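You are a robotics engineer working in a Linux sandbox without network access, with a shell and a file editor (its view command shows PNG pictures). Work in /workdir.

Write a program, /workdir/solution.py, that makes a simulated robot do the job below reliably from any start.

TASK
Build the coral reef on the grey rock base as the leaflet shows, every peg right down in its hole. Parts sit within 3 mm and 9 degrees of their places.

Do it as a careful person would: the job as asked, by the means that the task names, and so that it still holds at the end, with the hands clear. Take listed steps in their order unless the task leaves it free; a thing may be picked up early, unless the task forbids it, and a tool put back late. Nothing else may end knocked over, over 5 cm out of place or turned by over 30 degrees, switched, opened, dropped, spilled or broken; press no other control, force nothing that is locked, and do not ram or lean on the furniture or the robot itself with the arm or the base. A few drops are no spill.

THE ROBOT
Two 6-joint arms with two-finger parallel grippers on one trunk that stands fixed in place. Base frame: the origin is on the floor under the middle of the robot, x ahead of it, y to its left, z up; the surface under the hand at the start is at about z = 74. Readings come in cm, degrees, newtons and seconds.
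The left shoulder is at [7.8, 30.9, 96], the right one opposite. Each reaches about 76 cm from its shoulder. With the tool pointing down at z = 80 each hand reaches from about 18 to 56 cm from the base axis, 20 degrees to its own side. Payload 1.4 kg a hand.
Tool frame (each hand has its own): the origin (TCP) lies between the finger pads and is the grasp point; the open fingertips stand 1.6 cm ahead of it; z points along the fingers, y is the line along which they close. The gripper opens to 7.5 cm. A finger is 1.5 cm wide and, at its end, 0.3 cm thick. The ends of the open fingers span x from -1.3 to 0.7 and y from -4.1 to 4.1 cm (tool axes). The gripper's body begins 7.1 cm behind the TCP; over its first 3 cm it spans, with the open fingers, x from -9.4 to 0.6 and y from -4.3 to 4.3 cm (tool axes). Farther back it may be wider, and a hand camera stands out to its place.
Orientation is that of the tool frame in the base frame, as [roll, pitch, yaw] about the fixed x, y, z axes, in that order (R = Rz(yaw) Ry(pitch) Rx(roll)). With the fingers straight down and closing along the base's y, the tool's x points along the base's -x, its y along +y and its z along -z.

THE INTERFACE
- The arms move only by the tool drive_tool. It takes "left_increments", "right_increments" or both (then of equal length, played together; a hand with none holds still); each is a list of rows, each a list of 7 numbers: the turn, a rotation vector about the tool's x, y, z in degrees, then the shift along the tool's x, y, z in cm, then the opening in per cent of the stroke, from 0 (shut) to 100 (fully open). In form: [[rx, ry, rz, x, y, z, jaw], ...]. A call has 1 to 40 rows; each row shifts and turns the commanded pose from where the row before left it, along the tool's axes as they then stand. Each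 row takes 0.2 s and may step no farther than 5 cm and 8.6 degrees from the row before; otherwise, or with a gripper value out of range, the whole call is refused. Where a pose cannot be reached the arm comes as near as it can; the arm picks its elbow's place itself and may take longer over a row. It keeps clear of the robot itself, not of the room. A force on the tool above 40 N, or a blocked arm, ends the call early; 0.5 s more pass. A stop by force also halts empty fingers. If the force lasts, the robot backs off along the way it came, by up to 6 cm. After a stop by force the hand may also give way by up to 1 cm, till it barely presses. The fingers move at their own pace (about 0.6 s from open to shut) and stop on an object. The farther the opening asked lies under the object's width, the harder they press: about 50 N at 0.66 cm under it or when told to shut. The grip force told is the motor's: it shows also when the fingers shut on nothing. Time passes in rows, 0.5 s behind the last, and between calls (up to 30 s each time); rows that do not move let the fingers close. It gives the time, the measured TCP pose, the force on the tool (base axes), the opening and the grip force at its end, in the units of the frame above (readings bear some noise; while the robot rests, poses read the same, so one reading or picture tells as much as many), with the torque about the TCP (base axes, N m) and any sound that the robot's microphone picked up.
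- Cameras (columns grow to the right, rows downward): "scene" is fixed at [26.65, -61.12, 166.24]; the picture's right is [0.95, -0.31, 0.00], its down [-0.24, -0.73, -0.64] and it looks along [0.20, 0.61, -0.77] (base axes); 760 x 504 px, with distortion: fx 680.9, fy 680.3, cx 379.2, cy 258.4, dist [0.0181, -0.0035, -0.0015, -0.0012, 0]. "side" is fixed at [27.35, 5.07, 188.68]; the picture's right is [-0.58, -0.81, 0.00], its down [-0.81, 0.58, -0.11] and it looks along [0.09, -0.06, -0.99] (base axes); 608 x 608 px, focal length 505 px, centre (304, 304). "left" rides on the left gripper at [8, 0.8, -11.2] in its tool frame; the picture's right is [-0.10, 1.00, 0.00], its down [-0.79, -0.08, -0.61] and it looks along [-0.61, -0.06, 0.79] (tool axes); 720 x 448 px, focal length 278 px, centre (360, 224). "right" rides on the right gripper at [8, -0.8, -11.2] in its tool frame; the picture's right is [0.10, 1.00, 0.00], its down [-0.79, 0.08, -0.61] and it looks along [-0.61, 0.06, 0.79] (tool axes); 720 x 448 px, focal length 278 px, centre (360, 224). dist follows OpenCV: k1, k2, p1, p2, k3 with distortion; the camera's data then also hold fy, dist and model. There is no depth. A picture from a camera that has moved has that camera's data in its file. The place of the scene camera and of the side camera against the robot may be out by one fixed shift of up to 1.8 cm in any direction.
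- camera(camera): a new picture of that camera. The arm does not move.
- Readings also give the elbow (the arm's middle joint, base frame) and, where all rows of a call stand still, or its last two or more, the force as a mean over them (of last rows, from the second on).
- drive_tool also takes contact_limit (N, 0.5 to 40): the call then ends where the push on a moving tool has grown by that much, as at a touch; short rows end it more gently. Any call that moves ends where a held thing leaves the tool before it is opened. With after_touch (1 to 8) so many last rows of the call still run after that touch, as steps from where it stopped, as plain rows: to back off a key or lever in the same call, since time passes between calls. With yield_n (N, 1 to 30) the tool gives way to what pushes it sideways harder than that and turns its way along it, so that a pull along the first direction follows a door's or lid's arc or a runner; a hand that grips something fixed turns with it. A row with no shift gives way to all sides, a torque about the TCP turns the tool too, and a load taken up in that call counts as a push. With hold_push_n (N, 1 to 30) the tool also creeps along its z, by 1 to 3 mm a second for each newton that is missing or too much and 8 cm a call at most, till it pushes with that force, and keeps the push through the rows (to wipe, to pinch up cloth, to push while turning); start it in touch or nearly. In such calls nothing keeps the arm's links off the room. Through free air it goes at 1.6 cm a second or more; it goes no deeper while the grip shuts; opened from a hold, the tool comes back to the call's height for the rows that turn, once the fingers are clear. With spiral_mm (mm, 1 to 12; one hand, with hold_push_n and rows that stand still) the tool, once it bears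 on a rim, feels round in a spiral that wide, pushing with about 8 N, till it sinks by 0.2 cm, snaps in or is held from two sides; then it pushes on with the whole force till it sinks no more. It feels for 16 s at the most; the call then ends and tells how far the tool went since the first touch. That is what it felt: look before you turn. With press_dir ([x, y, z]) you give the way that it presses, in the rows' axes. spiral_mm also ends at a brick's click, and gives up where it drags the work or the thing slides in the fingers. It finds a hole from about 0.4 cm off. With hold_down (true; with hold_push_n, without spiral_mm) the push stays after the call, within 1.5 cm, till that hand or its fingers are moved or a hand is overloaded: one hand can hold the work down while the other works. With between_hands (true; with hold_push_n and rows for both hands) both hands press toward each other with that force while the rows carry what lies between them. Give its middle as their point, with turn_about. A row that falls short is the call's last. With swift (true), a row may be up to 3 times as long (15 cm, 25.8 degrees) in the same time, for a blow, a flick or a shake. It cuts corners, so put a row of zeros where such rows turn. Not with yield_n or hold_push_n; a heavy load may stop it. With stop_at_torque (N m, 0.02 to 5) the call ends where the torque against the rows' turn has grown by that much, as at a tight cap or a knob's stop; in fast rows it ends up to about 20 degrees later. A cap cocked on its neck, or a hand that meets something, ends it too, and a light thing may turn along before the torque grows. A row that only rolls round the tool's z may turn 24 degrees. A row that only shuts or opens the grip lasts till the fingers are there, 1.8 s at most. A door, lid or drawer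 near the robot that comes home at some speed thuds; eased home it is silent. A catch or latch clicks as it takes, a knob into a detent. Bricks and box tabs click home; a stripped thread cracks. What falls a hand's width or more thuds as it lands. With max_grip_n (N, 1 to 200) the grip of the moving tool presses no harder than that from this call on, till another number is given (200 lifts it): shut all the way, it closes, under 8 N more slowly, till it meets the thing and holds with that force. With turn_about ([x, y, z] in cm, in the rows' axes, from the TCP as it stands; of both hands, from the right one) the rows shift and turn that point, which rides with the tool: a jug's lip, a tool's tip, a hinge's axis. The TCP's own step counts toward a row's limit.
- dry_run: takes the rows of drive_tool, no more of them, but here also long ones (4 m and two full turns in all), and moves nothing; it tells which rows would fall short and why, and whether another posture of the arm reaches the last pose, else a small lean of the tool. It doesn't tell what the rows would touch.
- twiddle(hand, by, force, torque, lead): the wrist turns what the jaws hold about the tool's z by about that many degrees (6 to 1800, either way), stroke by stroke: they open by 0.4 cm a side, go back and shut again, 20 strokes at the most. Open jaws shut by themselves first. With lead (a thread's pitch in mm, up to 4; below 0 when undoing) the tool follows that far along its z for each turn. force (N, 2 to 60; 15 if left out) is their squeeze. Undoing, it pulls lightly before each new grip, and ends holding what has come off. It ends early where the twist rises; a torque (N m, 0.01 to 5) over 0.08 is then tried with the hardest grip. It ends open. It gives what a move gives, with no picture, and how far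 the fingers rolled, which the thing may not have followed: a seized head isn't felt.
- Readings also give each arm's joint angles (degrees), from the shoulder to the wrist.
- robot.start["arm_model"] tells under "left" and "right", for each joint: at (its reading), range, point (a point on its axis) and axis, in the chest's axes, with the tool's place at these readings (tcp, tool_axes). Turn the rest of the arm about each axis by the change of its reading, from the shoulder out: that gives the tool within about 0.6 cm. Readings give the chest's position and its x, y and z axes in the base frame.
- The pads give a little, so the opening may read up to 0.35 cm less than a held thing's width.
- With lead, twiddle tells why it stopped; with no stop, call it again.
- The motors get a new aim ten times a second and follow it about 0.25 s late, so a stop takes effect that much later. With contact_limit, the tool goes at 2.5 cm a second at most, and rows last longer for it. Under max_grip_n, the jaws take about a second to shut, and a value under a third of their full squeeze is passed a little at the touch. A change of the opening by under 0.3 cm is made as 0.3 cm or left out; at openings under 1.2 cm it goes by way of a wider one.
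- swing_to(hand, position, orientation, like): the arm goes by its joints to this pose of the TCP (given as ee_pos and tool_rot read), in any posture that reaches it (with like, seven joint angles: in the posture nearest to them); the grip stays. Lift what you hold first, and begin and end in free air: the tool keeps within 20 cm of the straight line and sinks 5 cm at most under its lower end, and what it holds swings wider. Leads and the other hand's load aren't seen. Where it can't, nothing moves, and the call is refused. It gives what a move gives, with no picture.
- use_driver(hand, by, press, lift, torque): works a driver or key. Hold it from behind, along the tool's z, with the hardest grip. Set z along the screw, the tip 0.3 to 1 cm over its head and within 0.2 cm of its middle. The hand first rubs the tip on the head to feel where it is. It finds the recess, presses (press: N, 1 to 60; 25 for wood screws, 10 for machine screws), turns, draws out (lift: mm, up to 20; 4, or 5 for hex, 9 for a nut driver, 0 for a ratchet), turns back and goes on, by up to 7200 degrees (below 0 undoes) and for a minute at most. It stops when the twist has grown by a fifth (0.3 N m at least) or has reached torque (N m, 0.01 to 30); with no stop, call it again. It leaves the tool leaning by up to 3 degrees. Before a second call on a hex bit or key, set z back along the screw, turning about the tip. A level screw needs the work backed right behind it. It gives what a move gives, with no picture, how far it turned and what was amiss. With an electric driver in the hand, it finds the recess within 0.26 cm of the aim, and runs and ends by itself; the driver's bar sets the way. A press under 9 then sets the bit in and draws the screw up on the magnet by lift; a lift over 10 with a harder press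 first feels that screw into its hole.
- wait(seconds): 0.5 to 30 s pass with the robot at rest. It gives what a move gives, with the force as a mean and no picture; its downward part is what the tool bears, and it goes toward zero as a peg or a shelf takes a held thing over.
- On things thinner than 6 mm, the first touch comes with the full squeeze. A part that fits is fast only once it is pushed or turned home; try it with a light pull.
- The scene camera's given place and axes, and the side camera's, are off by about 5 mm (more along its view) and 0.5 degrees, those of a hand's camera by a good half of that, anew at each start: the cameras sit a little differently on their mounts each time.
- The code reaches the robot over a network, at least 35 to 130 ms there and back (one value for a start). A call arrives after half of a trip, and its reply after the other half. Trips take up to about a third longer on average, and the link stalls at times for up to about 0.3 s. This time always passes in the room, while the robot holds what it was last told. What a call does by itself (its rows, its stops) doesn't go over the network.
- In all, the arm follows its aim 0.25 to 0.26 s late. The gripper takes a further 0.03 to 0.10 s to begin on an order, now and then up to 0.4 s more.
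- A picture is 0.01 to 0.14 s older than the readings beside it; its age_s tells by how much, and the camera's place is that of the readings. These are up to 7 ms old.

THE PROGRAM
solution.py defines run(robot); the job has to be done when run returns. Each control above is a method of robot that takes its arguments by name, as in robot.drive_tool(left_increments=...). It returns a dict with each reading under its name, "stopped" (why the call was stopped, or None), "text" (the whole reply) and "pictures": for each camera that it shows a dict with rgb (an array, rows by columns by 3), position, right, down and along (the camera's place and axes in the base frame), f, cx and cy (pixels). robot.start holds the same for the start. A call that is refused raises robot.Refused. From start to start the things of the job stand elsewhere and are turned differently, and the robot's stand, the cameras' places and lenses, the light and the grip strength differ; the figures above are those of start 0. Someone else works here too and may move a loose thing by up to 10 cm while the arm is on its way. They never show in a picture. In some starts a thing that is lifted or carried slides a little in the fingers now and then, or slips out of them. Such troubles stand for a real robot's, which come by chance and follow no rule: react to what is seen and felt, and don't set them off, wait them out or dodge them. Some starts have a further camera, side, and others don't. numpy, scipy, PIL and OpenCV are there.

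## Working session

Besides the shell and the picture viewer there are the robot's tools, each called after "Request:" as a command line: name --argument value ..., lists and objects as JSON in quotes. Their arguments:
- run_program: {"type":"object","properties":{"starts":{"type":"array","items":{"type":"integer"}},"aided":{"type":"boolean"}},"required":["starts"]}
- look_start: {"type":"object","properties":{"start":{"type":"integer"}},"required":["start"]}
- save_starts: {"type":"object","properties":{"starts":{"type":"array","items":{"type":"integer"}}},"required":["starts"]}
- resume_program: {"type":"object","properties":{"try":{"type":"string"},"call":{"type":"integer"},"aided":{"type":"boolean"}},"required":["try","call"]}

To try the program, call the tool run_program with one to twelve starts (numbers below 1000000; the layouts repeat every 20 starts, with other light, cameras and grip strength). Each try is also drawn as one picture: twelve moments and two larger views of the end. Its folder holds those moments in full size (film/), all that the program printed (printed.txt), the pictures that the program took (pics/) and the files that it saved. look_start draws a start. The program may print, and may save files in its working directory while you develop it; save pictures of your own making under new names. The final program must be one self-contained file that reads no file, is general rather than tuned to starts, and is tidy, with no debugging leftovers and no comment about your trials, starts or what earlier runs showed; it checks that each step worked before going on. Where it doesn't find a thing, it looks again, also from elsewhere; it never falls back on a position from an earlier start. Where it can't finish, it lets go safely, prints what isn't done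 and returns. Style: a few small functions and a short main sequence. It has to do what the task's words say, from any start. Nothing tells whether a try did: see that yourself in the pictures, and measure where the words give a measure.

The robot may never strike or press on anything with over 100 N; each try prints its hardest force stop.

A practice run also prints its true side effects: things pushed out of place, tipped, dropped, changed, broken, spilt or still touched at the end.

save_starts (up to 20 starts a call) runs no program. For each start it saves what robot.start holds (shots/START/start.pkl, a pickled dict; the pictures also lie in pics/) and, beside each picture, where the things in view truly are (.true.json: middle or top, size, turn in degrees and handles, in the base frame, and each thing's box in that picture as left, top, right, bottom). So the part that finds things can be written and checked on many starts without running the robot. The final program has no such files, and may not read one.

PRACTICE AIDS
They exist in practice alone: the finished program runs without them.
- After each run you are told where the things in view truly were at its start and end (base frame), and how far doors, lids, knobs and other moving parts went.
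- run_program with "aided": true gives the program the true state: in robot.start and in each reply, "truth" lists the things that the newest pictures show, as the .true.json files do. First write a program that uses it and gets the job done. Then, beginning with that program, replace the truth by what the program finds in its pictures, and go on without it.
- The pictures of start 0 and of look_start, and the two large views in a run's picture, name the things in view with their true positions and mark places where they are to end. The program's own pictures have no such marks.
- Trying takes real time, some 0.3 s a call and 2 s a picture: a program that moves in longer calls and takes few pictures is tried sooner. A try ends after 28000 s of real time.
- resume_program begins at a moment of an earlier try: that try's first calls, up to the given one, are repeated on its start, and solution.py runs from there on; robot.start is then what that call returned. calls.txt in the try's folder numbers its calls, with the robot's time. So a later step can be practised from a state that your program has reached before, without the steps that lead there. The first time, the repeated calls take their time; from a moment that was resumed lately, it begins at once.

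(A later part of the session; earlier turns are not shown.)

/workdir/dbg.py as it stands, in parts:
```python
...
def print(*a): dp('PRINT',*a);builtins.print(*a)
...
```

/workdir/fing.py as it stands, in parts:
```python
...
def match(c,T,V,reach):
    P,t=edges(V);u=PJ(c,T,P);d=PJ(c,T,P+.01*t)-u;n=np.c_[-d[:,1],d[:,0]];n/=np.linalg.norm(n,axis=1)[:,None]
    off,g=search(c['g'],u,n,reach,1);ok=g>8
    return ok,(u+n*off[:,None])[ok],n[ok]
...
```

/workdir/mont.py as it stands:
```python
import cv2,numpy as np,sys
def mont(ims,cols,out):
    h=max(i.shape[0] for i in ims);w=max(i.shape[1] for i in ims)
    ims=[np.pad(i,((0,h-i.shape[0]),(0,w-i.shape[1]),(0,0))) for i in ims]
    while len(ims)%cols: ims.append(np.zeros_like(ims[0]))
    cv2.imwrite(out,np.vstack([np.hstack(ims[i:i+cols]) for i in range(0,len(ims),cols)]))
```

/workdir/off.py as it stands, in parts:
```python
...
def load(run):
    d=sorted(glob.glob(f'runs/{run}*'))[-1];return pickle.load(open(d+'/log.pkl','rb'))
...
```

```bash
cd /workdir && cat src/f_work.py; cat dbg.py; cat exp8.py; cat sumry.sh; cat mk.sh
```

```text
# ---------------------------------------------------------------- looking

def look(arm, kit):
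    """Takes a picture with an arm's camera and corrects the arm's pose by it."""
    view = arm.picture()
    view.other_arm = arm_balls(arm.other) + (0, 0, 0, 0.1)
    loads = [each.part.balls(each.tool() @ each.held) for each in (arm, arm.other) if each.part]
    balls = np.vstack([kit.balls(), view.other_arm, *loads])
    arm.locate(view, lambda view: kit.edges(view, balls))
    if view.located:
        kit.follow_base(view, balls)
    return view


def spot(kit, part, views, guess, cover):
    """A part's pose near a guess (farther off only if that fits clearly better), or None if it doesn't show."""
    def edges(view, at):
        return unhidden(part.edges(at, view.pose[:3, 3]), view, np.vstack([kit.balls(part), view.other_arm]))

    near, far = (fit(views, edges, guess, widened * cover) for widened in (1, 7))
    found, _, hits, share = far if far[2] > 1.25 * near[2] + 3 else near
    return found if hits >= 8 and share > 0.45 else None


def height_in_hole(arms, kit, part):
    """How far a standing part is from being right down, by one camera after the other; None if it isn't there."""
    place = kit.place_of(part)
    for arm in arms:
        view = look(arm, kit)
        if view.located and (found := spot(kit, part, [view], place, spread(1, (0.07, 0.07, 0.2)))) is not None:
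            return found[2, 3] - place[2, 3]


def measure(arm, kit, cover):
    """Finds with both hands' cameras how the held part lies."""
    views = [view for view in (look(arm, kit), look(arm.other, kit)) if view.located]
    found = spot(kit, arm.part, views, arm.tool() @ arm.held, cover)
    if found is not None:
        arm.held = inverse(arm.tool()) @ found


def search(robot, arms):
    """Pictures to look for the base in: of the fixed cameras, then from hands held over the table."""
    fixed = [name for name in ("side", "scene") if name in robot.start["pictures"]]
    yield from (View(robot.start["pictures"][name]) for name in fixed)
    for arm in arms:
        arm.move(arm.park)
    yield from (View(robot.camera(camera=name)["pictures"][name]) for name in fixed)
    for arm in arms:
        for y in (15, 30):
            arm.move(pose((44, y * arm.side, 98), tool_axes(0, 12)))
            yield arm.picture()
        arm.move(arm.park)


def find_kit(robot, arms):
    for view in search(robot, arms):
        if found := find_base(view):
            return Kit(found[0])
    raise Setback("the rock base is nowhere to be seen")


def get_bearings(arm, kit):
    """Shows an arm the base, so that it learns how far off its readings are."""
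    travel(arm.other, kit, arm.other.park)
    for x, y, z, heading, tilt in ((-6, 15, 92, 18, 22), (-6, 20, 94, 25, 25), (-9, 12, 92, 10, 22), (-4, 22, 92, 35, 22)):
        travel(arm, kit, kit.base @ pose((x, y * arm.side, z), tool_axes(-heading * arm.side, tilt)))
        view = arm.picture()
        if found := find_base(view):
            arm.anchor(view, carry(kit.base, found[1]), found[2])
            if look(arm, kit).located:
                return
    raise Setback(f"the {arm.hand} hand's camera does not find the base")


# ---------------------------------------------------------------- fine moves

def follow(arm, target, heights):
    """Leads the tool through these heights over a pose, making up for what the soft joints fall short."""
    asked = arm.tool()[:3, 3]
    for height in heights:
        step = step_to(arm.tool(), raised(target, height)) * (0.6, 0.6, 0.6, 0.8, 0.8, 0.8)
        arm.shift(step, pace=0.5)
        asked = asked + step[3:]
        if np.linalg.norm(asked - arm.tool()[:3, 3]) > 2.2:
            raise Setback("the hand is held up")


def settle(arm, target, within):
    for _ in range(3):
        gap = step_to(arm.tool(), target)
        if np.linalg.norm(gap[3:]) < within and np.linalg.norm(gap[:3]) < 0.1 * within:
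            return
        arm.shift(0.8 * gap, pace=1.0)


def rise(arm, start, height):
    """Draws the tool straight up from a pose."""
    for _ in range(9):
        gap = step_to(arm.tool(), raised(start, height))
        if gap[5] < 0.3:
            return
        arm.shift(np.r_[0.5 * gap[:5], min(gap[5] + 0.3, 1.2)], pace=0.4, rest=0)
    raise Setback("the hand does not come up")


def insert(arm, target):
    """Pushes the pegs down until they sink no more, eases off, and tells how high the part then stands."""
    heights = []
    for _ in range(18):
        gap = step_to(arm.tool(), target)
        heights.append(-gap[5])
        patience = 6 if 0.3 < heights[-1] < PEG - 0.15 else 4
        if heights[-1] < -0.8 or len(heights) >= patience and heights[-patience] - heights[-1] < 0.15:
            break
        arm.shift(np.r_[0, 0, 0, 0.6 * gap[3:5] * (heights[-1] > 0.8), -0.3], pace=0.3)
    arm.shift(np.r_[0, 0, 0, 0.6 * UP], pace=0.3)
    return heights[-1]


# ---------------------------------------------------------------- the work

def take(arm, kit, part, grasp, opening):
    """Closes the fingers on a standing part."""
    target = kit.place_of(part) @ grasp
    above, arm.jaw = raised(target, part.height + 2), opening / 0.075
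    travel(arm, kit, above)
    from_above = height_in_hole([arm], kit, part)
    settle(arm, above, 0.4)
    follow(arm, target, np.arange(2, part.height + 1.5, 1.8)[::-1])
    heights = [height for height in (from_above, height_in_hole([arm], kit, part)) if height is not None]
    if not heights:
        raise Setback("it is not to be seen where it should stand")
    proud = min(heights) if min(heights) > 0.3 else 0
    follow(arm, raised(target, proud), (1.2, 0.5, 0.05))
    settle(arm, raised(target, proud), 0.14)
    arm.grip(0, force=12 if part.long else 200)
    if not 2.1 < arm.value("grip_width") < opening - 0.5:
        raise Setback("the fingers did not close on it")
    look(arm, kit)
    arm.part, arm.held, part.state = part, inverse(arm.tool()) @ raised(kit.place_of(part), proud), "held"


def lift(arm, kit):
    """Draws the part out of its holes. A long one is held loosely till it is free and can turn square to the fingers."""
    start, part = arm.tool(), arm.part
    if part.long:
        rise(arm, start, 1)
        rise(arm, start, 1.7)
        arm.grip(0, force=25)
        rise(arm, start, 3.5)
        arm.grip(0)
        across, middle = arm.held[:3, 0], carry(arm.held, (0, 0, 1.2))
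        arm.held = pose(middle, turn(np.cross(across, (0, np.sign(across[1]), 0)))) @ pose(-middle) @ arm.held
    rise(arm, start, 2)
    view = look(arm, kit)
    if arm.value("grip_width") < 2.1:
        raise Setback("it slipped out of the fingers")
    if part.long and (found := spot(kit, part, [view], arm.tool() @ arm.held, spread(3, 0.25))) is not None:
        arm.held = inverse(arm.tool()) @ found


def set_down(arm, kit, state):
    """Sets the held part's pegs in their holes, while the other hand's camera watches from the side."""
    def target():
        return kit.place_of(arm.part, state) @ inverse(arm.held)

    for attempt, deep_enough in enumerate((0.35, 0.35, 0.35, 0.9)):
        rise(arm, arm.tool(), 2.5 if attempt else 0)
        travel(arm, kit, raised(target(), 4 + attempt % 2))
        travel(arm.other, kit, viewpoint(arm.other, arm, kit))
        measure(arm, kit, spread(3, 0.15))
        settle(arm, raised(target(), 3.6), 0.6)
        follow(arm, target(), (3.0, 2.4, 1.9))
        measure(arm, kit, spread(1.2, 0.07))
        follow(arm, target(), (1.65, 1.4))
        if -0.55 < insert(arm, target()) < deep_enough:
            arm.part.state = state
            return
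    raise Setback("a peg does not go into its hole")


def let_go(arm, opening, height):
    """Opens the fingers and draws them back along their length."""
    arm.grip(opening)
    arm.part = None
    rise(arm, arm.tool(), 2)
    arm.shift(np.r_[0, 0, 0, -height * arm.tool()[:3, 2]], pace=1.5)


def put_back(arm, kit, part, opening):
    """Frees the hand after a setback; a part that it still holds goes back to its rack."""
    try:
        if arm.part and arm.value("grip_width") > 2.1:
            rise(arm, arm.tool(), 2)
            set_down(arm, kit, "rack")
    finally:
        part.state = "rack" if arm.part else part.state
        let_go(arm, opening, part.height)


def build(arms, kit, part):
    for attempt in range(4):
        if not (ways := grips(arms, kit, part)):
            break
        _, arm, grasp, opening = ways[attempt % len(ways)]
        try:
            travel(arm.other, kit, arm.other.park)
            take(arm, kit, part, grasp, opening)
            lift(arm, kit)
            set_down(arm, kit, "built")
        except Setback as why:
            print(f"Setback with the {part.kind}: {why}.")
            put_back(arm, kit, part, opening)
            continue
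        let_go(arm, opening, part.height)
        if (height := height_in_hole([arm, arm.other], kit, part)) is not None and height < 0.35:
            return
    raise Setback(f"the {part.kind} could not be built in")


def run(robot):
    arms = left, right = Arm(robot, "left"), Arm(robot, "right")
    left.other, right.other = right, left
    to_do = [kind for kind, _, _ in LEAFLET]
    try:
        kit = find_kit(robot, arms)
        for arm in (right, left):
            get_bearings(arm, kit)
        for part in kit.parts:
            build(arms, kit, part)
            to_do.remove(part.kind)
        for arm in arms:
            travel(arm, kit, arm.park)
    except (Setback, robot.Refused) as why:
        print(f"Stopped: {why}.")
    print(f"Not built in: {', '.join(to_do)}." if to_do else "The reef is built.")


import pickle,time,sys,builtins,traceback
np.set_printoptions(precision=2,suppress=True,linewidth=220)
OUT=open('out.txt','w')
def dp(*a): builtins.print(*a,file=OUT,flush=True)
def print(*a): dp('PRINT',*a);builtins.print(*a)
LOG=[];TRUTH=[None];KIT=[None];CALLS=[0];FIT=[None];WAITS=[0]
def deg(s): return np.r_[np.degrees(s[:3]),s[3:]]
class Spy:
    def __init__(s,robot): s.r=robot;s.start=robot.start;s.Refused=robot.Refused
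    def __getattr__(s,n):
        f=getattr(s.r,n)
        def g(**k):
            r=f(**k);CALLS[0]+=1;WAITS[0]+=n=='wait'
            if r.get('truth') and n=='camera': TRUTH[0]=r['truth']
            if r.get('stopped'): dp('  STOP',CALLS[0],n,r['stopped'])
            odd=[l for l in r.get('text','').split('\n') if not(':' in l and l.split(':')[0].startswith(('time','left_','right_','chest','left j','right j')))]
            if odd and n=='drive_tool': dp('  TEXT',CALLS[0],str(odd)[:300])
            if n=='camera' and k['camera'] in('scene','side'): LOG.append(dict(tag=k['camera'],pic=r['pictures'][k['camera']],truth=r.get('truth')))
            return r
        return g
def truth(part,est):
    c=[t for t in TRUTH[0] or [] if t['name']==part.kind];b=[t for t in TRUTH[0] or [] if t['name']=='rock base']
    if b: KIT.append(flat(*b[0]['centre'][:2],0,b[0]['yaw']+90))
    if not c or len(KIT)<2: return ''
    est=KIT[-1]@inverse(KIT[0].base)@est
    mid=carry(est,[0,0,(part.height-1.2)/2])
    t=min(c,key=lambda t:np.linalg.norm(np.array(t['centre'])-mid))
    return f"true-est {np.array(t['centre'])-mid} yaw {t['yaw']+90-np.degrees(np.arctan2(est[1,0],est[0,0])):.1f} tilt {t['tilt']} (est {np.degrees(np.arccos(min(1,est[2,2]))):.1f})"
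def wrap(name,after=None,before=None):
    f=globals()[name]
    def g(*a,**k):
        if before: before(*a,**k)
        r=f(*a,**k)
        if after: after(r,*a,**k)
        return r
    globals()[name]=g
FITS=[]
wrap('fit',lambda r,views,e,guess,*a,**k:FITS.append((r[2],r[3],deg(step_to(guess,r[0])),r[0])))
def stage():
    f=sys._getframe(1)
    while f and f.f_code.co_name not in('take','lift','set_down','build','get_bearings'):f=f.f_back
    return f.f_code.co_name if f else ''
def _look(view,arm,kit,*_):
    KIT[0]=kit;z=FITS[-1-view.located];tag=stage();a=arm.other;h=arm if arm.part else a
    dp('   look',len(LOG),'c',CALLS[0],tag,arm.hand[0],view.located,z[0],'%.2f'%z[1],'innov',-z[2],'w',arm.value('grip_width'),'base',deg(step_to(kit.board,kit.base))[2:5],truth(h.part,h.tool()@h.held) if h.part else '');WAITS[0]=0
    ix=lambda p:kit.parts.index(p) if p else None
    LOG.append(dict(tag=tag,hand=arm.hand,rgb=view.rgb,pose=view.pose.copy(),clear=np.packbits(view.clear),focal=view.focal,centre=view.centre,tool=arm.tool(),read=arm.reading,mount=arm.mount,q=arm.angles(),width=arm.value('grip_width'),force=arm.value('force'),time=arm.reply['time'],errors=arm.errors,located=view.located,
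        held=arm.held,part=ix(arm.part),states=[p.state for p in kit.parts],board=kit.board.copy(),base=kit.base.copy(),truth=TRUTH[0],others=[(a.hand,a.tool(),a.held,ix(a.part),arm_balls(a),a.value('grip_width'))],call=CALLS[0]))
wrap('look',_look)
def state(tag,arm,ref): dp('  ',tag,CALLS[0],'F',arm.value('force'),'w',arm.value('grip_width'),'off',deg(step_to(ref,arm.tool())))
wrap('settle',lambda r,arm,t,*a,**k:state('settle',arm,t))
wrap('insert',lambda r,arm,t,*a,**k:state('down %.2f'%r,arm,t),lambda arm,t,*a,**k:state('hover',arm,t))
def hts(g):
    a=Rotation.from_matrix(g[:3,:3]).as_euler('ZYX',degrees=True)
    if abs(a[2])>90: a=np.array([a[0]+180,180-a[1],a[2]+180])
    return np.array([(a[0]+180)%360-180,180-a[1]%360,(a[2]+180)%360-180]).round()
wrap('take',None,lambda arm,kit,part,g,o:dp(part.kind,'call',CALLS[0],arm.hand,hts(g),'t',arm.reply['time']))
wrap('find_base',lambda r,v:dp('find_base',r and (len(r[1]),r[0][:2,3],np.degrees(np.arctan2(r[0][1,0],r[0][0,0])))))
def _spot(r,kit,part,views,*a):
    far=r is not None and r is FITS[-1][3] and r is not FITS[-2][3];z=FITS[-1 if far else -2]
    dp('    spot',stage(),part.kind.replace(' ','_'),len(views),r is not None,z[0],'%.2f'%z[1],z[2],'FAR' if far else '',truth(part,r) if r is not None and part.state=='held' else '')
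wrap('spot',_spot)
_run=run
def run(robot):
    try: _run(Spy(robot))
    except BaseException: dp(traceback.format_exc());raise
    finally: pickle.dump(LOG,open('log.pkl','wb'))
# no side camera; the first four insertions of some parts are aimed beside the hole
_ins=insert;N={}
def insert(arm,t):
    k=KIT[0].parts.index(arm.part);N[k]=N.get(k,0)+1
    if k in BAD and N[k]<=4:
        t=pose((0,.75,0))@t;follow(arm,t,(1.5,1.45,1.4))
    return _ins(arm,t)
_r2=run
def run(robot):
    global BAD
    BAD=[(0,5,8),(2,6,11),(3,7,12),()][int(robot.start['left_ee_pos'][0]*100)%4];dp('BAD',BAD)
    robot.start['pictures'].pop('side',None)
    _r2(robot)
for d in runs/$1_*; do echo "${d#runs/*_start}: $(grep -h "  down \|^[a-z].* call " $d/out.txt | awk '{if($1=="down")printf "%s ",$2; else printf "| "}')"; done
grep -H "TEXT\|STOP\|spot.*False\|Traceback" runs/$1_*/out.txt | cut -c10-220 | head -20;grep -H "look.*False" runs/$1_*/out.txt | cut -c10-70
cat src/[a-z]_*.py dbg.py $1 > solution.py
```

```bash
cd /workdir && ls runs | tail -30 | tr '\n' ' '; echo; grep -c FAR runs/01[34]_*/out.txt | tr '\n' ' '; echo; grep -H FAR runs/01[34]_*/out.txt | cut -c1-160 | head -30; echo; grep -h "TEXT\|STOP\|PRINT" runs/014_start37/out.txt | cut -c1-330 | head -20
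```

```text
011_start16 011_start17 011_start18 011_start19 011_start249 011_start4365 011_start523454 011_start70007 011_start88811 012_start21 012_start22 012_start24 012_start28 012_start32 012_start36 012_start38 012_start43 013_start25 013_start26 013_start27 013_start29 013_start41 013_start44 013_start52 013_start58 014_start30 014_start31 014_start34 014_start35 014_start37 
runs/013_start25/out.txt:0 runs/013_start26/out.txt:0 runs/013_start27/out.txt:0 runs/013_start29/out.txt:0 runs/013_start41/out.txt:0 runs/013_start44/out.txt:0 runs/013_start52/out.txt:0 runs/013_start58/out.txt:0 runs/014_start30/out.txt:2 runs/014_start31/out.txt:0 runs/014_start34/out.txt:1 runs/014_start35/out.txt:1 runs/014_start37/out.txt:1 
runs/014_start30/out.txt:    spot take rock_pillar 1 True 15 0.94 [-0.17  2.61 -0.    0.05 -0.02 -0.24] FAR 
runs/014_start30/out.txt:    spot take rock_pillar 1 True 15 0.94 [-0.18  2.93  0.01  0.03  0.01 -0.18] FAR 
runs/014_start34/out.txt:    spot set_down tube_sponge 2 True 60 0.68 [-0.95 -0.23 -1.99  0.23 -0.15 -1.4 ] FAR 
runs/014_start35/out.txt:    spot set_down rock_ledge 2 True 79 0.65 [-6.82 -0.22 -0.91 -0.02 -0.48 -0.86] FAR 
runs/014_start37/out.txt:    spot lift rock_ledge 1 True 40 0.71 [-4.39 -2.62 -1.84  0.4  -0.1  -1.52] FAR 

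PRINT Setback with the cup coral: a peg does not go into its hole.
PRINT Setback with the rock ledge: a peg does not go into its hole.
  TEXT 625 ["left hand out of reach, approached as far as the arm can: row 2 (row 2: the arm can't take that pose from this posture; short by 0.8 cm and 0.0 degrees)"]
  TEXT 632 ["left hand out of reach, approached as far as the arm can: row 2 (row 2: the arm can't take that pose from this posture; short by 1.0 cm and 0.0 degrees)"]
  TEXT 633 ["left hand out of reach, approached as far as the arm can: row 2 (row 2: the arm can't take that pose from this posture; short by 1.0 cm and 0.0 degrees)"]
  TEXT 634 ["left hand out of reach, approached as far as the arm can: row 2 (row 2: the arm can't take that pose from this posture; short by 0.9 cm and 0.0 degrees)"]
  TEXT 635 ["left hand out of reach, approached as far as the arm can: row 3 (row 3: the arm can't take that pose from this posture; short by 0.5 cm and 0.0 degrees)"]
  TEXT 639 ['left hand out of reach, approached as far as the arm can: row 1 (row 1: joint 4 at its end (1 is at the shoulder); short by 0.4 cm and 0.0 degrees)']
  TEXT 640 ["left hand out of reach, approached as far as the arm can: row 2 (row 2: the arm can't take that pose from this posture; short by 0.4 cm and 0.0 degrees)"]
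  TEXT 641 ['left hand out of reach, approached as far as the arm can: row 2 (row 2: joint 4 at its end (1 is at the shoulder); short by 1.1 cm and 0.0 degrees)']
PRINT Stopped: the hand is held up.
PRINT Not built in: rock ledge, sea fan, staghorn coral, staghorn coral, sea urchin, brain coral, sea anemone, plate coral.
```

```bash
cd /workdir && cat > t40.py <<'E'
import glob,re,collections
D=collections.defaultdict(list)
for f in sorted(glob.glob('runs/01[1-4]_*/out.txt')):
    cur=None
    for l in open(f):
        m=re.match(r'([a-z ]+) call \d+ (\w+) \[(.*)\]',l)
        if m: cur=(m[1],m[2],m[3].replace('.','').split());got=False
        m=re.match(r'\s+look .* lift .* w ([\d.]+)',l)
        if m and cur and not got:
            D[(cur[0],cur[1],cur[2][0])].append((int(cur[2][1]),float(m[1])));got=True
for k,v in sorted(D.items()):
    w=[x[1] for x in v];t=[x[0] for x in v]
    print(k,len(v),'tilt',min(t),max(t),'w %.2f..%.2f'%(min(w),max(w)))
E
python t40.py
```

```text
('brain coral', 'left', '-30') 15 tilt 25 30 w 3.81..3.83
('cup coral', 'left', '-15') 1 tilt 20 20 w 2.62..2.62
('cup coral', 'left', '-30') 21 tilt 15 20 w 2.55..2.65
('plate coral', 'right', '30') 15 tilt 30 30 w 3.31..3.36
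('plate coral', 'right', '45') 2 tilt 35 35 w 3.25..3.26
('rock ledge', 'left', '-90') 18 tilt 35 45 w 4.33..4.47
('rock pillar', 'left', '-45') 18 tilt 25 25 w 3.38..3.44
('rock pillar', 'left', '0') 1 tilt 35 35 w 3.51..3.51
('rock pillar', 'right', '30') 18 tilt 30 40 w 3.50..3.52
('sea anemone', 'right', '30') 15 tilt 30 35 w 3.21..3.33
('sea fan', 'left', '-75') 17 tilt 30 40 w 2.42..2.45
('sea urchin', 'left', '-15') 1 tilt 30 30 w 3.63..3.63
('sea urchin', 'left', '0') 14 tilt 25 25 w 3.74..3.76
('staghorn coral', 'left', '-75') 16 tilt 25 35 w 2.42..2.46
('staghorn coral', 'left', '-90') 2 tilt 30 30 w 2.45..2.46
('staghorn coral', 'right', '75') 15 tilt 40 50 w 2.42..2.46
('tube sponge', 'left', '-30') 20 tilt 20 35 w 2.49..2.57
('tube sponge', 'right', '30') 20 tilt 25 30 w 3.08..3.19
```

```bash
cd /workdir && for s in 35 37; do echo == $s; head -3 runs/014_start$s/out.txt | cut -c1-100; awk '/^rock ledge/{p=1} /^sea fan/{p=0} p' runs/014_start$s/out.txt | grep -v TEXT | cut -c1-170 | head -42; done
```

```text
== 35
BAD (3, 7, 12)
find_base (9, array([50.25, 11.47]), np.float64(-0.1326700125414213))
find_base (9, array([51.46, 13.56]), np.float64(-3.166581578622897))
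rock ledge call 483 left [-90.  45. -12.] t 527.2
   look 71 c 488 take l True 59 0.66 innov [ 0.26  0.76  0.03 -0.36 -0.12 -0.17] w 6.21 base [ 0.09 -0.02 -0.  ] 
    spot take rock_ledge 1 True 46 0.82 [ 0.27  0.45  0.02 -0.   -0.02 -0.05]  
   settle 489 F [1.3, 0.3, -0.1] w 6.21 off [-0.17  0.59  0.05 -0.2   0.03 -0.11]
   look 72 c 492 take l True 44 0.67 innov [-0.    0.06  0.12 -0.    0.1   0.02] w 6.21 base [ 0.09 -0.02 -0.  ] 
    spot take rock_ledge 1 True 42 0.75 [ 0.11  0.48  0.24  0.01 -0.01 -0.01]  
   settle 497 F [0.8, -0.3, 0.0] w 6.21 off [-0.08  0.02  0.16  0.05 -0.04  0.12]
   look 73 c 501 take l False 0 0.00 innov [ 0. -0.  0.  0.  0. -0.] w 4.99 base [ 0.09 -0.02 -0.  ] 
   look 74 c 511 lift l True 30 0.54 innov [ 0.22  0.21  0.1  -0.05  0.16 -0.17] w 4.38 base [ 0.09 -0.02 -0.  ] 
    spot lift rock_ledge 1 False 9 0.69 [-0.84  0.11  0.04 -0.02 -0.    0.03]  
   look 75 c 516 set_down l True 46 0.68 innov [-0.05 -0.25  0.12  0.13  0.09 -0.02] w 4.38 base [ 0.06 -0.01 -0.  ] 
   look 76 c 518 set_down r True 197 0.88 innov [-0.14  0.06 -0.09  0.04 -0.06 -0.14] w 5.31 base [ 0.05 -0.02  0.  ] 
    spot set_down rock_ledge 2 True 79 0.65 [-6.82 -0.22 -0.91 -0.02 -0.48 -0.86] FAR 
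   settle 519 F [-0.9, 0.6, -2.7] w 4.38 off [-2.28 -0.7  -0.84 -0.19 -0.1   0.39]
   look 77 c 524 set_down l True 37 0.61 innov [-0.11 -0.11 -0.03  0.04 -0.05  0.04] w 4.38 base [ 0.04 -0.02 -0.  ] 
   look 78 c 527 set_down r True 186 0.86 innov [-0.01 -0.01  0.01 -0.    0.01 -0.01] w 5.31 base [ 0.06 -0.02  0.  ] 
    spot set_down rock_ledge 2 True 81 0.70 [ 0.02  0.17  0.08 -0.    0.01 -0.  ]  
   hover 529 F [-0.1, 1.0, -2.7] w 4.38 off [ 0.08  0.26 -0.18 -0.01 -0.04  1.36]
   down -0.01 537 F [1.6, -0.1, -1.3] w 4.38 off [-0.31 -0.03  0.09 -0.08 -0.09  0.04]
   look 79 c 545 build l True 104 0.65 innov [-0.12 -0.12 -0.01  0.01 -0.12  0.09] w 6.18 base [ 0.09 -0.01  0.01] 
    spot build rock_ledge 1 True 35 0.62 [-0.06  0.13  0.34  0.03 -0.02 -0.01]  
== 37
BAD (0, 5, 8)
find_base (9, array([52.67, 12.26]), np.float64(-0.4935487842320162))
find_base (9, array([52.25, 15.49]), np.float64(-3.4094105312714107))
rock ledge call 477 left [-90.  40. -15.] t 562.7
   look 71 c 482 take l True 50 0.70 innov [-0.07  0.18 -0.21 -0.14 -0.09 -0.02] w 6.16 base [ 0.1  -0.03  0.01] 
    spot take rock_ledge 1 True 44 0.79 [-0.01  0.09  0.01 -0.   -0.   -0.  ]  
   settle 483 F [-1.8, 0.7, -1.2] w 6.16 off [-0.18  0.49  0.09 -0.22 -0.09 -0.3 ]
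   look 72 c 486 take l True 45 0.68 innov [-0.03  0.02 -0.02 -0.02 -0.02  0.01] w 6.16 base [ 0.1  -0.03  0.01] 
    spot take rock_ledge 1 True 44 0.79 [-0.01 -0.05 -0.02  0.   -0.   -0.  ]  
   settle 489 F [-6.8, 0.4, 1.4] w 6.16 off [ 0.01  0.3   0.01 -0.05 -0.02  0.01]
   look 73 c 493 take l True 27 0.82 innov [ 0.41 -0.2   0.06  0.08  0.14 -0.11] w 5.09 base [ 0.1  -0.03  0.01] 
   look 74 c 502 lift l True 24 0.44 innov [ 0.11  0.1   0.02 -0.04  0.07 -0.07] w 4.33 base [ 0.1  -0.03  0.01] 
    spot lift rock_ledge 1 True 40 0.71 [-4.39 -2.62 -1.84  0.4  -0.1  -1.52] FAR 
   look 75 c 508 set_down l True 44 0.66 innov [ 0.01  0.32  0.36 -0.06  0.14  0.  ] w 4.33 base [ 0.1  -0.03  0.01] 
   look 76 c 510 set_down r True 182 0.87 innov [-0.54 -0.17 -0.28  0.06 -0.21 -0.2 ] w 5.4 base [ 0.04 -0.03  0.01] 
    spot set_down rock_ledge 2 True 67 0.61 [-0.03  0.11  0.07 -0.01 -0.03 -0.02]  
   settle 511 F [0.8, -0.2, -2.2] w 4.33 off [ 0.06  0.09  0.11 -0.07  0.01  0.15]
   look 77 c 516 set_down l True 51 0.65 innov [ 0.12  0.07  0.06 -0.01  0.08 -0.02] w 4.33 base [ 0.04 -0.03  0.01] 
   look 78 c 519 set_down r True 171 0.83 innov [-0.04 -0.05 -0.02 -0.01 -0.   -0.  ] w 5.4 base [ 0.01 -0.03  0.01] 
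    spot set_down rock_ledge 2 True 89 0.77 [ 0.14  0.64 -0.07 -0.03  0.   -0.01]  
   hover 524 F [1.7, -0.3, -3.0] w 4.33 off [-0.12  0.12 -0.12 -0.04  0.02  1.36]
   down 1.06 531 F [-1.5, 0.3, -2.0] w 4.33 off [-0.46 -1.45  0.12  0.04 -0.02  1.06]
   look 79 c 538 set_down l True 31 0.61 innov [-0.    0.04  0.09 -0.    0.03  0.02] w 4.33 base [ 0.01 -0.03  0.01] 
   look 80 c 541 set_down r True 170 0.83 innov [-0.03 -0.04  0.01 -0.01  0.01 -0.01] w 5.4 base [ 0.02 -0.02  0.02] 
    spot set_down rock_ledge 2 True 67 0.64 [-0.21 -0.    1.13  0.02  0.   -0.42]  
   settle 542 F [-1.0, 0.2, -3.3] w 4.33 off [-0.17  0.03  0.47 -0.03  0.04  0.44]
   look 81 c 547 set_down l True 52 0.68 innov [0.06 0.01 0.13 0.02 0.09 0.02] w 4.33 base [ 0.07 -0.02  0.03] 
   look 82 c 550 set_down r True 162 0.79 innov [-0.05 -0.09 -0.01  0.01 -0.01  0.01] w 5.4 base [ 0.05 -0.01  0.03] 
    spot set_down rock_ledge 2 True 86 0.74 [ 0.12  0.06 -0.09 -0.02 -0.03 -0.05]  
   hover 555 F [-4.1, 0.5, -2.3] w 4.33 off [-0.03  0.07  0.03 -0.03 -0.07  1.28]
   down 1.07 560 F [-0.9, 0.1, -3.2] w 4.33 off [-0.12 -0.27  0.05  0.    0.07  1.16]
   look 83 c 565 set_down l True 33 0.45 innov [-0.08  0.12 -0.19 -0.1  -0.13  0.02] w 4.33 base [ 0.05 -0.01  0.03] 
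   look 84 c 568 set_down r True 174 0.85 innov [-0.01 -0.03 -0.01 -0.01  0.01  0.  ] w 5.4 base [ 0.05 -0.01  0.04] 
    spot set_down rock_ledge 2 True 84 0.71 [ 0.1   0.18  0.04 -0.01 -0.   -0.02]  
   settle 569 F [4.3, -0.4, -2.4] w 4.33 off [-0.15 -0.15 -0.    0.03  0.45  0.27]
   look 85 c 574 set_down l True 52 0.63 innov [ 0.11  0.01  0.08  0.02  0.09 -0.03] w 4.33 base [ 0.05 -0.02  0.04] 
   look 86 c 577 set_down r True 166 0.81 innov [ 0.   -0.05  0.01 -0.    0.02 -0.  ] w 5.4 base [ 0.04 -0.02  0.04] 
    spot set_down rock_ledge 2 True 68 0.58 [ 0.06  0.19 -0.04 -0.01  0.05  0.03]  
   hover 582 F [-1.5, 0.1, -3.4] w 4.33 off [ 0.15  0.03  0.    0.05 -0.01  1.53]
   down 1.05 588 F [-0.3, -0.6, -2.9] w 4.33 off [-0.04 -0.47  0.03 -0.02  0.01  1.09]
   look 87 c 594 set_down l True 29 0.48 innov [ 0.06  0.02  0.03 -0.01  0.04  0.  ] w 4.33 base [ 0.04 -0.02  0.04] 
   look 88 c 597 set_down r True 171 0.83 innov [-0.02 -0.05 -0.01  0.01  0.01 -0.01] w 5.4 base [ 0.04 -0.02  0.04] 
    spot set_down rock_ledge 2 True 69 0.62 [-0.38  0.04  0.24  0.02 -0.03  0.03]  
   settle 599 F [-1.8, 1.5, -3.0] w 4.33 off [ 0.07  0.29 -0.09 -0.1  -0.11  0.14]
   look 89 c 604 set_down l True 49 0.63 innov [-0.02 -0.01 -0.09 -0.01 -0.05 -0.02] w 4.33 base [ 0.06 -0.01  0.05] 
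```

```bash
cd /workdir && cat > t41.py <<'E'
import glob,re,sys
for f in sorted(sum((glob.glob(f'runs/{r}_*/out.txt') for r in sys.argv[1:]),[])):
    row=[];last=None
    for l in open(f):
        m=re.match(r'\s+spot (lift|set_down) (\w+) \d (\w+) (\d+) ([\d.]+) \[(.*?)\]',l)
        if m:
            v=[float(x) for x in m[6].split()]
            if abs(v[5])>0.35 or max(map(abs,v[:3]))>4.5: row.append(f"{m[1]}:{m[2]} z{v[5]:+.2f} r{max(v[:3],key=abs):+.0f}")
    print(f.split('/')[1],'; '.join(row))
E
python t41.py 008 009 010 011 012 013 014; ls runs | cut -d_ -f1 | uniq -c | tr '\n' ' '
```

```text
009_start0 
009_start1 
009_start10 
009_start11 
009_start12 
009_start14 
009_start3 
009_start4 
009_start6 
009_start7 
009_start8 
009_start9 
010_start13 
011_start1002 
011_start123 
011_start15 
011_start16 
011_start17 
011_start18 
011_start19 
011_start249 
011_start4365 
011_start523454 
011_start70007 
011_start88811 
012_start21 lift:rock_ledge z-0.49 r-6; set_down:staghorn_coral z+1.09 r+4; set_down:staghorn_coral z+0.99 r-2; set_down:staghorn_coral z+0.13 r+8
012_start22 lift:rock_ledge z-0.50 r-7
012_start24 set_down:cup_coral z+0.70 r+6
012_start28 lift:rock_ledge z-0.34 r-5; set_down:staghorn_coral z+0.44 r+1; set_down:staghorn_coral z+1.11 r-2; set_down:staghorn_coral z+1.11 r-2
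012_start32 set_down:cup_coral z+0.92 r+2; set_down:cup_coral z+0.25 r-6; set_down:cup_coral z+0.37 r-7; set_down:cup_coral z+0.59 r+2
012_start36 set_down:cup_coral z+0.80 r+9; set_down:cup_coral z+0.99 r-4; set_down:cup_coral z+0.98 r+5; lift:rock_ledge z-0.44 r-7
012_start38 set_down:cup_coral z+0.73 r+2; set_down:cup_coral z+0.44 r+2; set_down:cup_coral z+0.40 r+1; set_down:cup_coral z-0.06 r-5; set_down:cup_coral z+0.44 r+1
012_start43 lift:rock_ledge z-0.42 r-8
013_start25 set_down:cup_coral z+0.86 r+20; set_down:rock_pillar z+0.07 r-5; set_down:rock_pillar z+0.01 r+7; lift:rock_ledge z-0.29 r-6; set_down:sea_fan z-0.51 r-10
013_start26 set_down:cup_coral z+0.96 r+20; lift:rock_ledge z-1.43 r-4; set_down:sea_anemone z+1.09 r-11
013_start27 set_down:cup_coral z+0.79 r+19; set_down:tube_sponge z-0.05 r-8; set_down:tube_sponge z-0.11 r-6; lift:rock_ledge z-0.50 r-8
013_start29 lift:rock_ledge z-0.58 r-6; set_down:staghorn_coral z+0.52 r+4; set_down:sea_anemone z+0.90 r-12
013_start41 lift:rock_ledge z-0.38 r-5; set_down:sea_urchin z+0.17 r-6
013_start44 lift:rock_ledge z-0.44 r-7; set_down:staghorn_coral z+0.53 r+7
013_start52 set_down:cup_coral z+0.97 r+13; set_down:tube_sponge z+0.07 r+6; lift:rock_ledge z-0.46 r-5; set_down:brain_coral z+0.03 r-10; set_down:sea_anemone z-0.23 r+12
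013_start58 set_down:cup_coral z+0.73 r+8; lift:rock_ledge z-0.46 r-7
014_start30 lift:rock_ledge z-0.33 r-8
014_start31 lift:rock_ledge z-0.32 r-8
014_start34 set_down:tube_sponge z-1.40 r-2; lift:rock_ledge z-0.07 r-7
014_start35 set_down:rock_ledge z-0.86 r-7
014_start37 lift:rock_ledge z-1.52 r-4; set_down:rock_ledge z-0.42 r+1
      1 002       1 003       1 004       1 005       1 006       1 007       3 008      12 009       1 010      12 011       8 012       8 013       5 014 
```

```bash
cd /workdir && cat hand.py; grep -n "look.*\(take\|lift\)" runs/013_start26/out.txt | sed -n 21,25p | cut -c1-120; awk '/^rock ledge/{p=1} /^sea fan/{p=0} p' runs/013_start26/out.txt | cut -c1-150 | head -22; python hand.py 2 014_start37:73,014_start37:74,014_start34:73,014_start34:74
```

```text
# hand.py run idx... : crops round the held part with its predicted collar
exec(open('off.py').read())
import sys
parts=Kit(np.eye(4)).parts;o=[]
for spec in sys.argv[2:]:
    run,idx=spec.split(':');L=load(run)
    for i in map(int,idx.split(',')):
        l=L[i];v=mkview(l)
        if l['part'] is not None: p,at=parts[l['part']],l['tool']@l['held']
        elif l['others'][0][3] is not None: p,at=parts[l['others'][0][3]],l['others'][0][1]@l['others'][0][2]
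        elif l['tag'] in('pick','take'): p=parts[l['states'].index('rack')];at=l['board']@p.seat
        else: p=parts[max(k for k,s in enumerate(l['states']) if s=='built')];at=l['base']@p.goal
        P=carry(at,(0,0,1.5));half=4.2 if len(p.pegs)<2 else 9;n=300;im=crop(v,P,half,n)
        eye=v.pose[:3,3];z=unit(P-eye);x=unit(np.cross(z,UP));y=np.cross(z,x)
        for q in np.vstack([carry(at@g,rim('round',0,DARK,-.57)[:,:3]) for g in p.pegs]):
            d=q-eye;d=d/(d@z)*np.linalg.norm(P-eye);cv2.circle(im,(int((d@x/half+1)*n/2),int((d@y/half+1)*n/2)),1,(0,255,0),-1)
        cv2.putText(im,f"{run[9:]} {i} {l['tag']} {l['hand'][0]} t{l['time']:.0f}",(4,16),0,.5,(0,255,255),1);o.append(im)
mont(o,int(sys.argv[1]),'v/a.png')
107:   look 47 c 324 take l True 57 0.80 innov [-0.05  0.12 -0.2  -0.11 -0.18 -0.11] w 6.12 waits 1 
110:   look 48 c 328 take l True 57 0.84 innov [-0.08 -0.09  0.01  0.02 -0.04  0.05] w 6.12 waits 1 
113:   look 49 c 338 take l True 28 0.76 innov [ 0.3  -0.29 -0.01  0.11  0.11 -0.04] w 4.89 waits 1 
114:   look 50 c 347 lift l True 32 0.50 innov [ 0.15  0.12  0.16 -0.01  0.16 -0.1 ] w 4.35 waits 1 
128:   look 56 c 386 take l True 41 0.73 innov [ 0.17 -0.11  0.05  0.09  0.12 -0.01] w 4.65 waits 1 
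rock ledge call 320 left [-90.  40. -12.] t 343.8
   look 47 c 324 take l True 57 0.80 innov [-0.05  0.12 -0.2  -0.11 -0.18 -0.11] w 6.12 waits 1 
    spot take rock_ledge 1 True 51 0.91 [ 0.03  0.3  -0.02 -0.02  0.02  0.01] 
   settle 325 F [2.2, -0.4, 0.0] w 6.12 off [-0.33  0.02  0.12  0.01 -0.1  -0.14]
   look 48 c 328 take l True 57 0.84 innov [-0.08 -0.09  0.01  0.02 -0.04  0.05] w 6.12 waits 1 
    spot take rock_ledge 1 True 52 0.93 [ 0.    0.14 -0.09 -0.01  0.01  0.  ] 
   settle 334 F [-1.0, 0.5, -0.5] w 6.12 off [ 0.11  0.08  0.03 -0.03 -0.03  0.01]
   look 49 c 338 take l True 28 0.76 innov [ 0.3  -0.29 -0.01  0.11  0.11 -0.04] w 4.89 waits 1 
   look 50 c 347 lift l True 32 0.50 innov [ 0.15  0.12  0.16 -0.01  0.16 -0.1 ] w 4.35 waits 1 
    spot lift rock_ledge 1 True 42 0.75 [-3.72 -4.4  -1.22  0.41 -0.1  -1.43] 
   look 51 c 353 set_down l True 38 0.63 innov [ 0.05  0.13  0.28 -0.    0.14  0.01] w 4.35 waits 1 
   look 52 c 355 set_down r True 175 0.84 innov [-0.26 -0.06 -0.27 -0.07 -0.16 -0.12] w 5.31 waits 1 
    spot set_down rock_ledge 2 True 82 0.71 [-0.21 -0.15  0.06 -0.   -0.1  -0.05] 
   settle 356 F [0.1, -0.2, -3.2] w 4.35 off [-0.08  0.1  -0.26 -0.01 -0.16  0.13]
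   look 53 c 361 set_down l True 55 0.71 innov [-0.02  0.08 -0.07 -0.04 -0.02 -0.03] w 4.35 waits 1 
   look 54 c 364 set_down r True 171 0.84 innov [ 0.03 -0.1  -0.01 -0.01 -0.   -0.02] w 5.31 waits 2 
    spot set_down rock_ledge 2 True 92 0.79 [ 0.08  0.68 -0.02 -0.03 -0.01 -0.01] 
   hover 366 F [2.7, 0.0, -2.8] w 4.35 off [-0.03  0.19  0.17 -0.03  0.06  1.37]
   down 0.00 375 F [-0.3, 0.1, -1.6] w 4.35 off [-0.1  -0.21  0.07  0.02 -0.04  0.05]
   look 55 c 382 build l True 116 0.71 innov [-0.33  0.11 -0.03 -0.05 -0.12  0.02] w 6.15 waits 1 
    spot build rock_ledge 1 True 46 0.82 [-0.32 -0.26  0.35  0.03 -0.09 -0.05] Traceback (most recent call last):
  File "/workdir/hand.py", line 6, in <module>
    run,idx=spec.split(':');L=load(run)
    ^^^^^^^
ValueError: too many values to unpack (expected 2)
```

```bash
cd /workdir && cat off.py | head -40; cat > t42.py <<'E'
exec(open('off.py').read())
import sys
o=[]
for spec in sys.argv[2:]:
    run,idx=spec.split(':');L=load(run)
    for i in map(int,idx.split(',')):
        im=np.ascontiguousarray(L[i]['rgb'][60:400,130:590]);cv2.putText(im,f"{run[9:]} {i} {L[i]['tag']}",(4,16),0,.5,(0,255,255),1);o.append(im)
mont(o,int(sys.argv[1]),'v/a.png')
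E
python t42.py 3 014_start37:73,74,75 013_start26:49,50,51 013_start58:49,50,51
```

```text
import glob
exec(''.join(open(f).read() for f in sorted(glob.glob('src/[a-z]_*.py'))))
import pickle,time,types
from mont import mont
np.set_printoptions(precision=2,suppress=True,linewidth=220)
def deg(s): return np.r_[np.degrees(s[:3]),s[3:]]
def draw(v,edges,k=1,box=None):
    x0,y0,x1,y1=box or (0,0,v.rgb.shape[1],v.rgb.shape[0])
    im=cv2.resize(np.ascontiguousarray(v.rgb[y0:y1,x0:x1,::-1]),None,fx=k,fy=k,interpolation=cv2.INTER_CUBIC)
    for p in v.pixels(edges[:,:3]): cv2.circle(im,tuple(((p+.5-[x0,y0])*k*4).astype(int).tolist()),4,(0,255,0),-1,shift=2)
    return np.ascontiguousarray(im[::-1,::-1])
def load(run):
    d=sorted(glob.glob(f'runs/{run}*'))[-1];return pickle.load(open(d+'/log.pkl','rb'))
def mkview(l):
    if 'view' in l: pic=l['view']
    else: pic=pickle.load(open('shots/13/start.pkl','rb'))['pictures'][l['hand']]
    v=View({**pic,'rgb':l['rgb']});v.pose=l['pose'].copy();v.clear=l['clear'] if l['clear'].ndim==2 else np.unpackbits(l['clear']).reshape(l['rgb'].shape[:2])
    if 'focal' in l: v.focal,v.centre=l['focal'],l['centre']
    return v
def crop(v,P,half=4.5,n=300):
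    eye=v.pose[:3,3];z=unit(P-eye);x=unit(np.cross(z,UP));y=np.cross(z,x)
    g=np.linspace(-half,half,n);pts=P+g[None,:,None]*x+g[:,None,None]*y
    return cv2.remap(v.rgb[:,:,::-1].copy(),v.pixels(pts).astype(np.float32),None,cv2.INTER_CUBIC)
```

View /workdir/v/a.png

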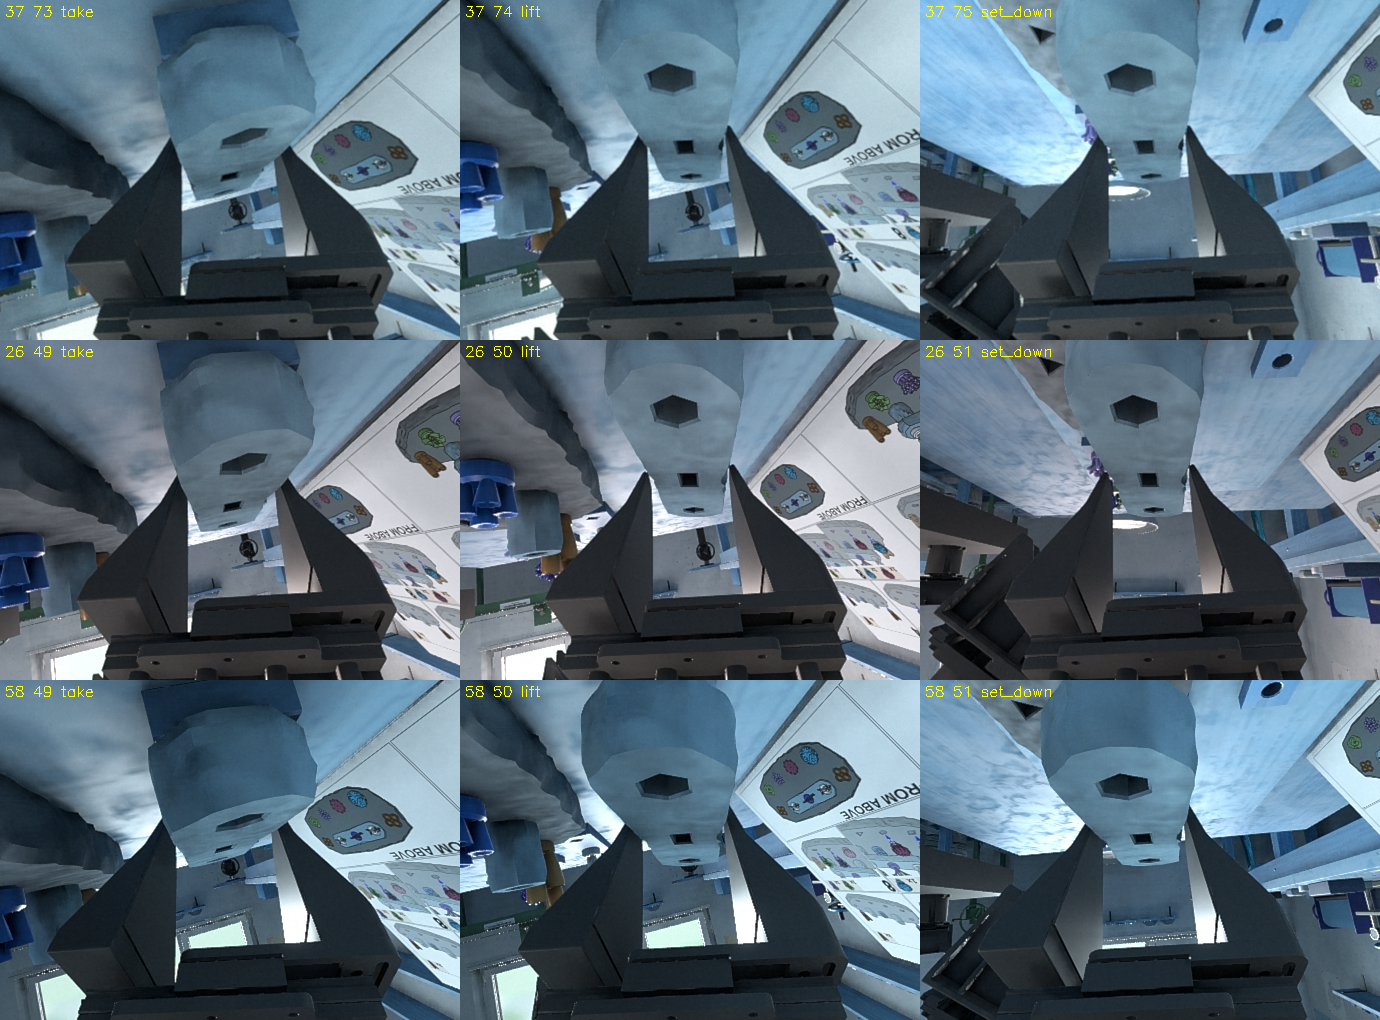

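```bash
cd /workdir && cat t31.py; ls -la pairs.pkl; nproc; free -g | head -2; df -h /workdir | tail -1
```

```text
__name__='x';exec(open('t29.py').read())
P=allpairs();rng=np.random.default_rng(1);A=[]
for run,i,first,l,o in P:
    if not first or rng.random()<.3:continue
    kit,p,vs,fn,at=pair([l,o],0);ref=fit(vs,fn,at,spread(3,.15))[0];row=[]
    for size,ang in((0,0),(.3,3),(.6,5)):
        d=np.r_[np.radians(ang)*rng.normal(size=3),size*unit(rng.normal(size=3))];g=nudged(ref,d) if size else at
        f=spot(kit,p,vs,g,spread(3,.15));row.append(np.nan if f is None else np.linalg.norm(carry(f,(0,0,-1.2))-carry(ref,(0,0,-1.2))))
    A.append(row)
    if not row[0]<.15:print(run,i,p.kind,row[0])
A=np.array(A);print(len(A))
for e in A.T:print('none',np.isnan(e).sum(),'>.2',(e>.2).sum(),'>.5',(e>.5).sum())
-rw-r--r-- 1 agent agent 547632973 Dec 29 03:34 pairs.pkl
2
               total        used        free      shared  buff/cache   available
Mem:               3           0           2           0           0           3
/dev/vda        252G   11G   72G  13% /
```

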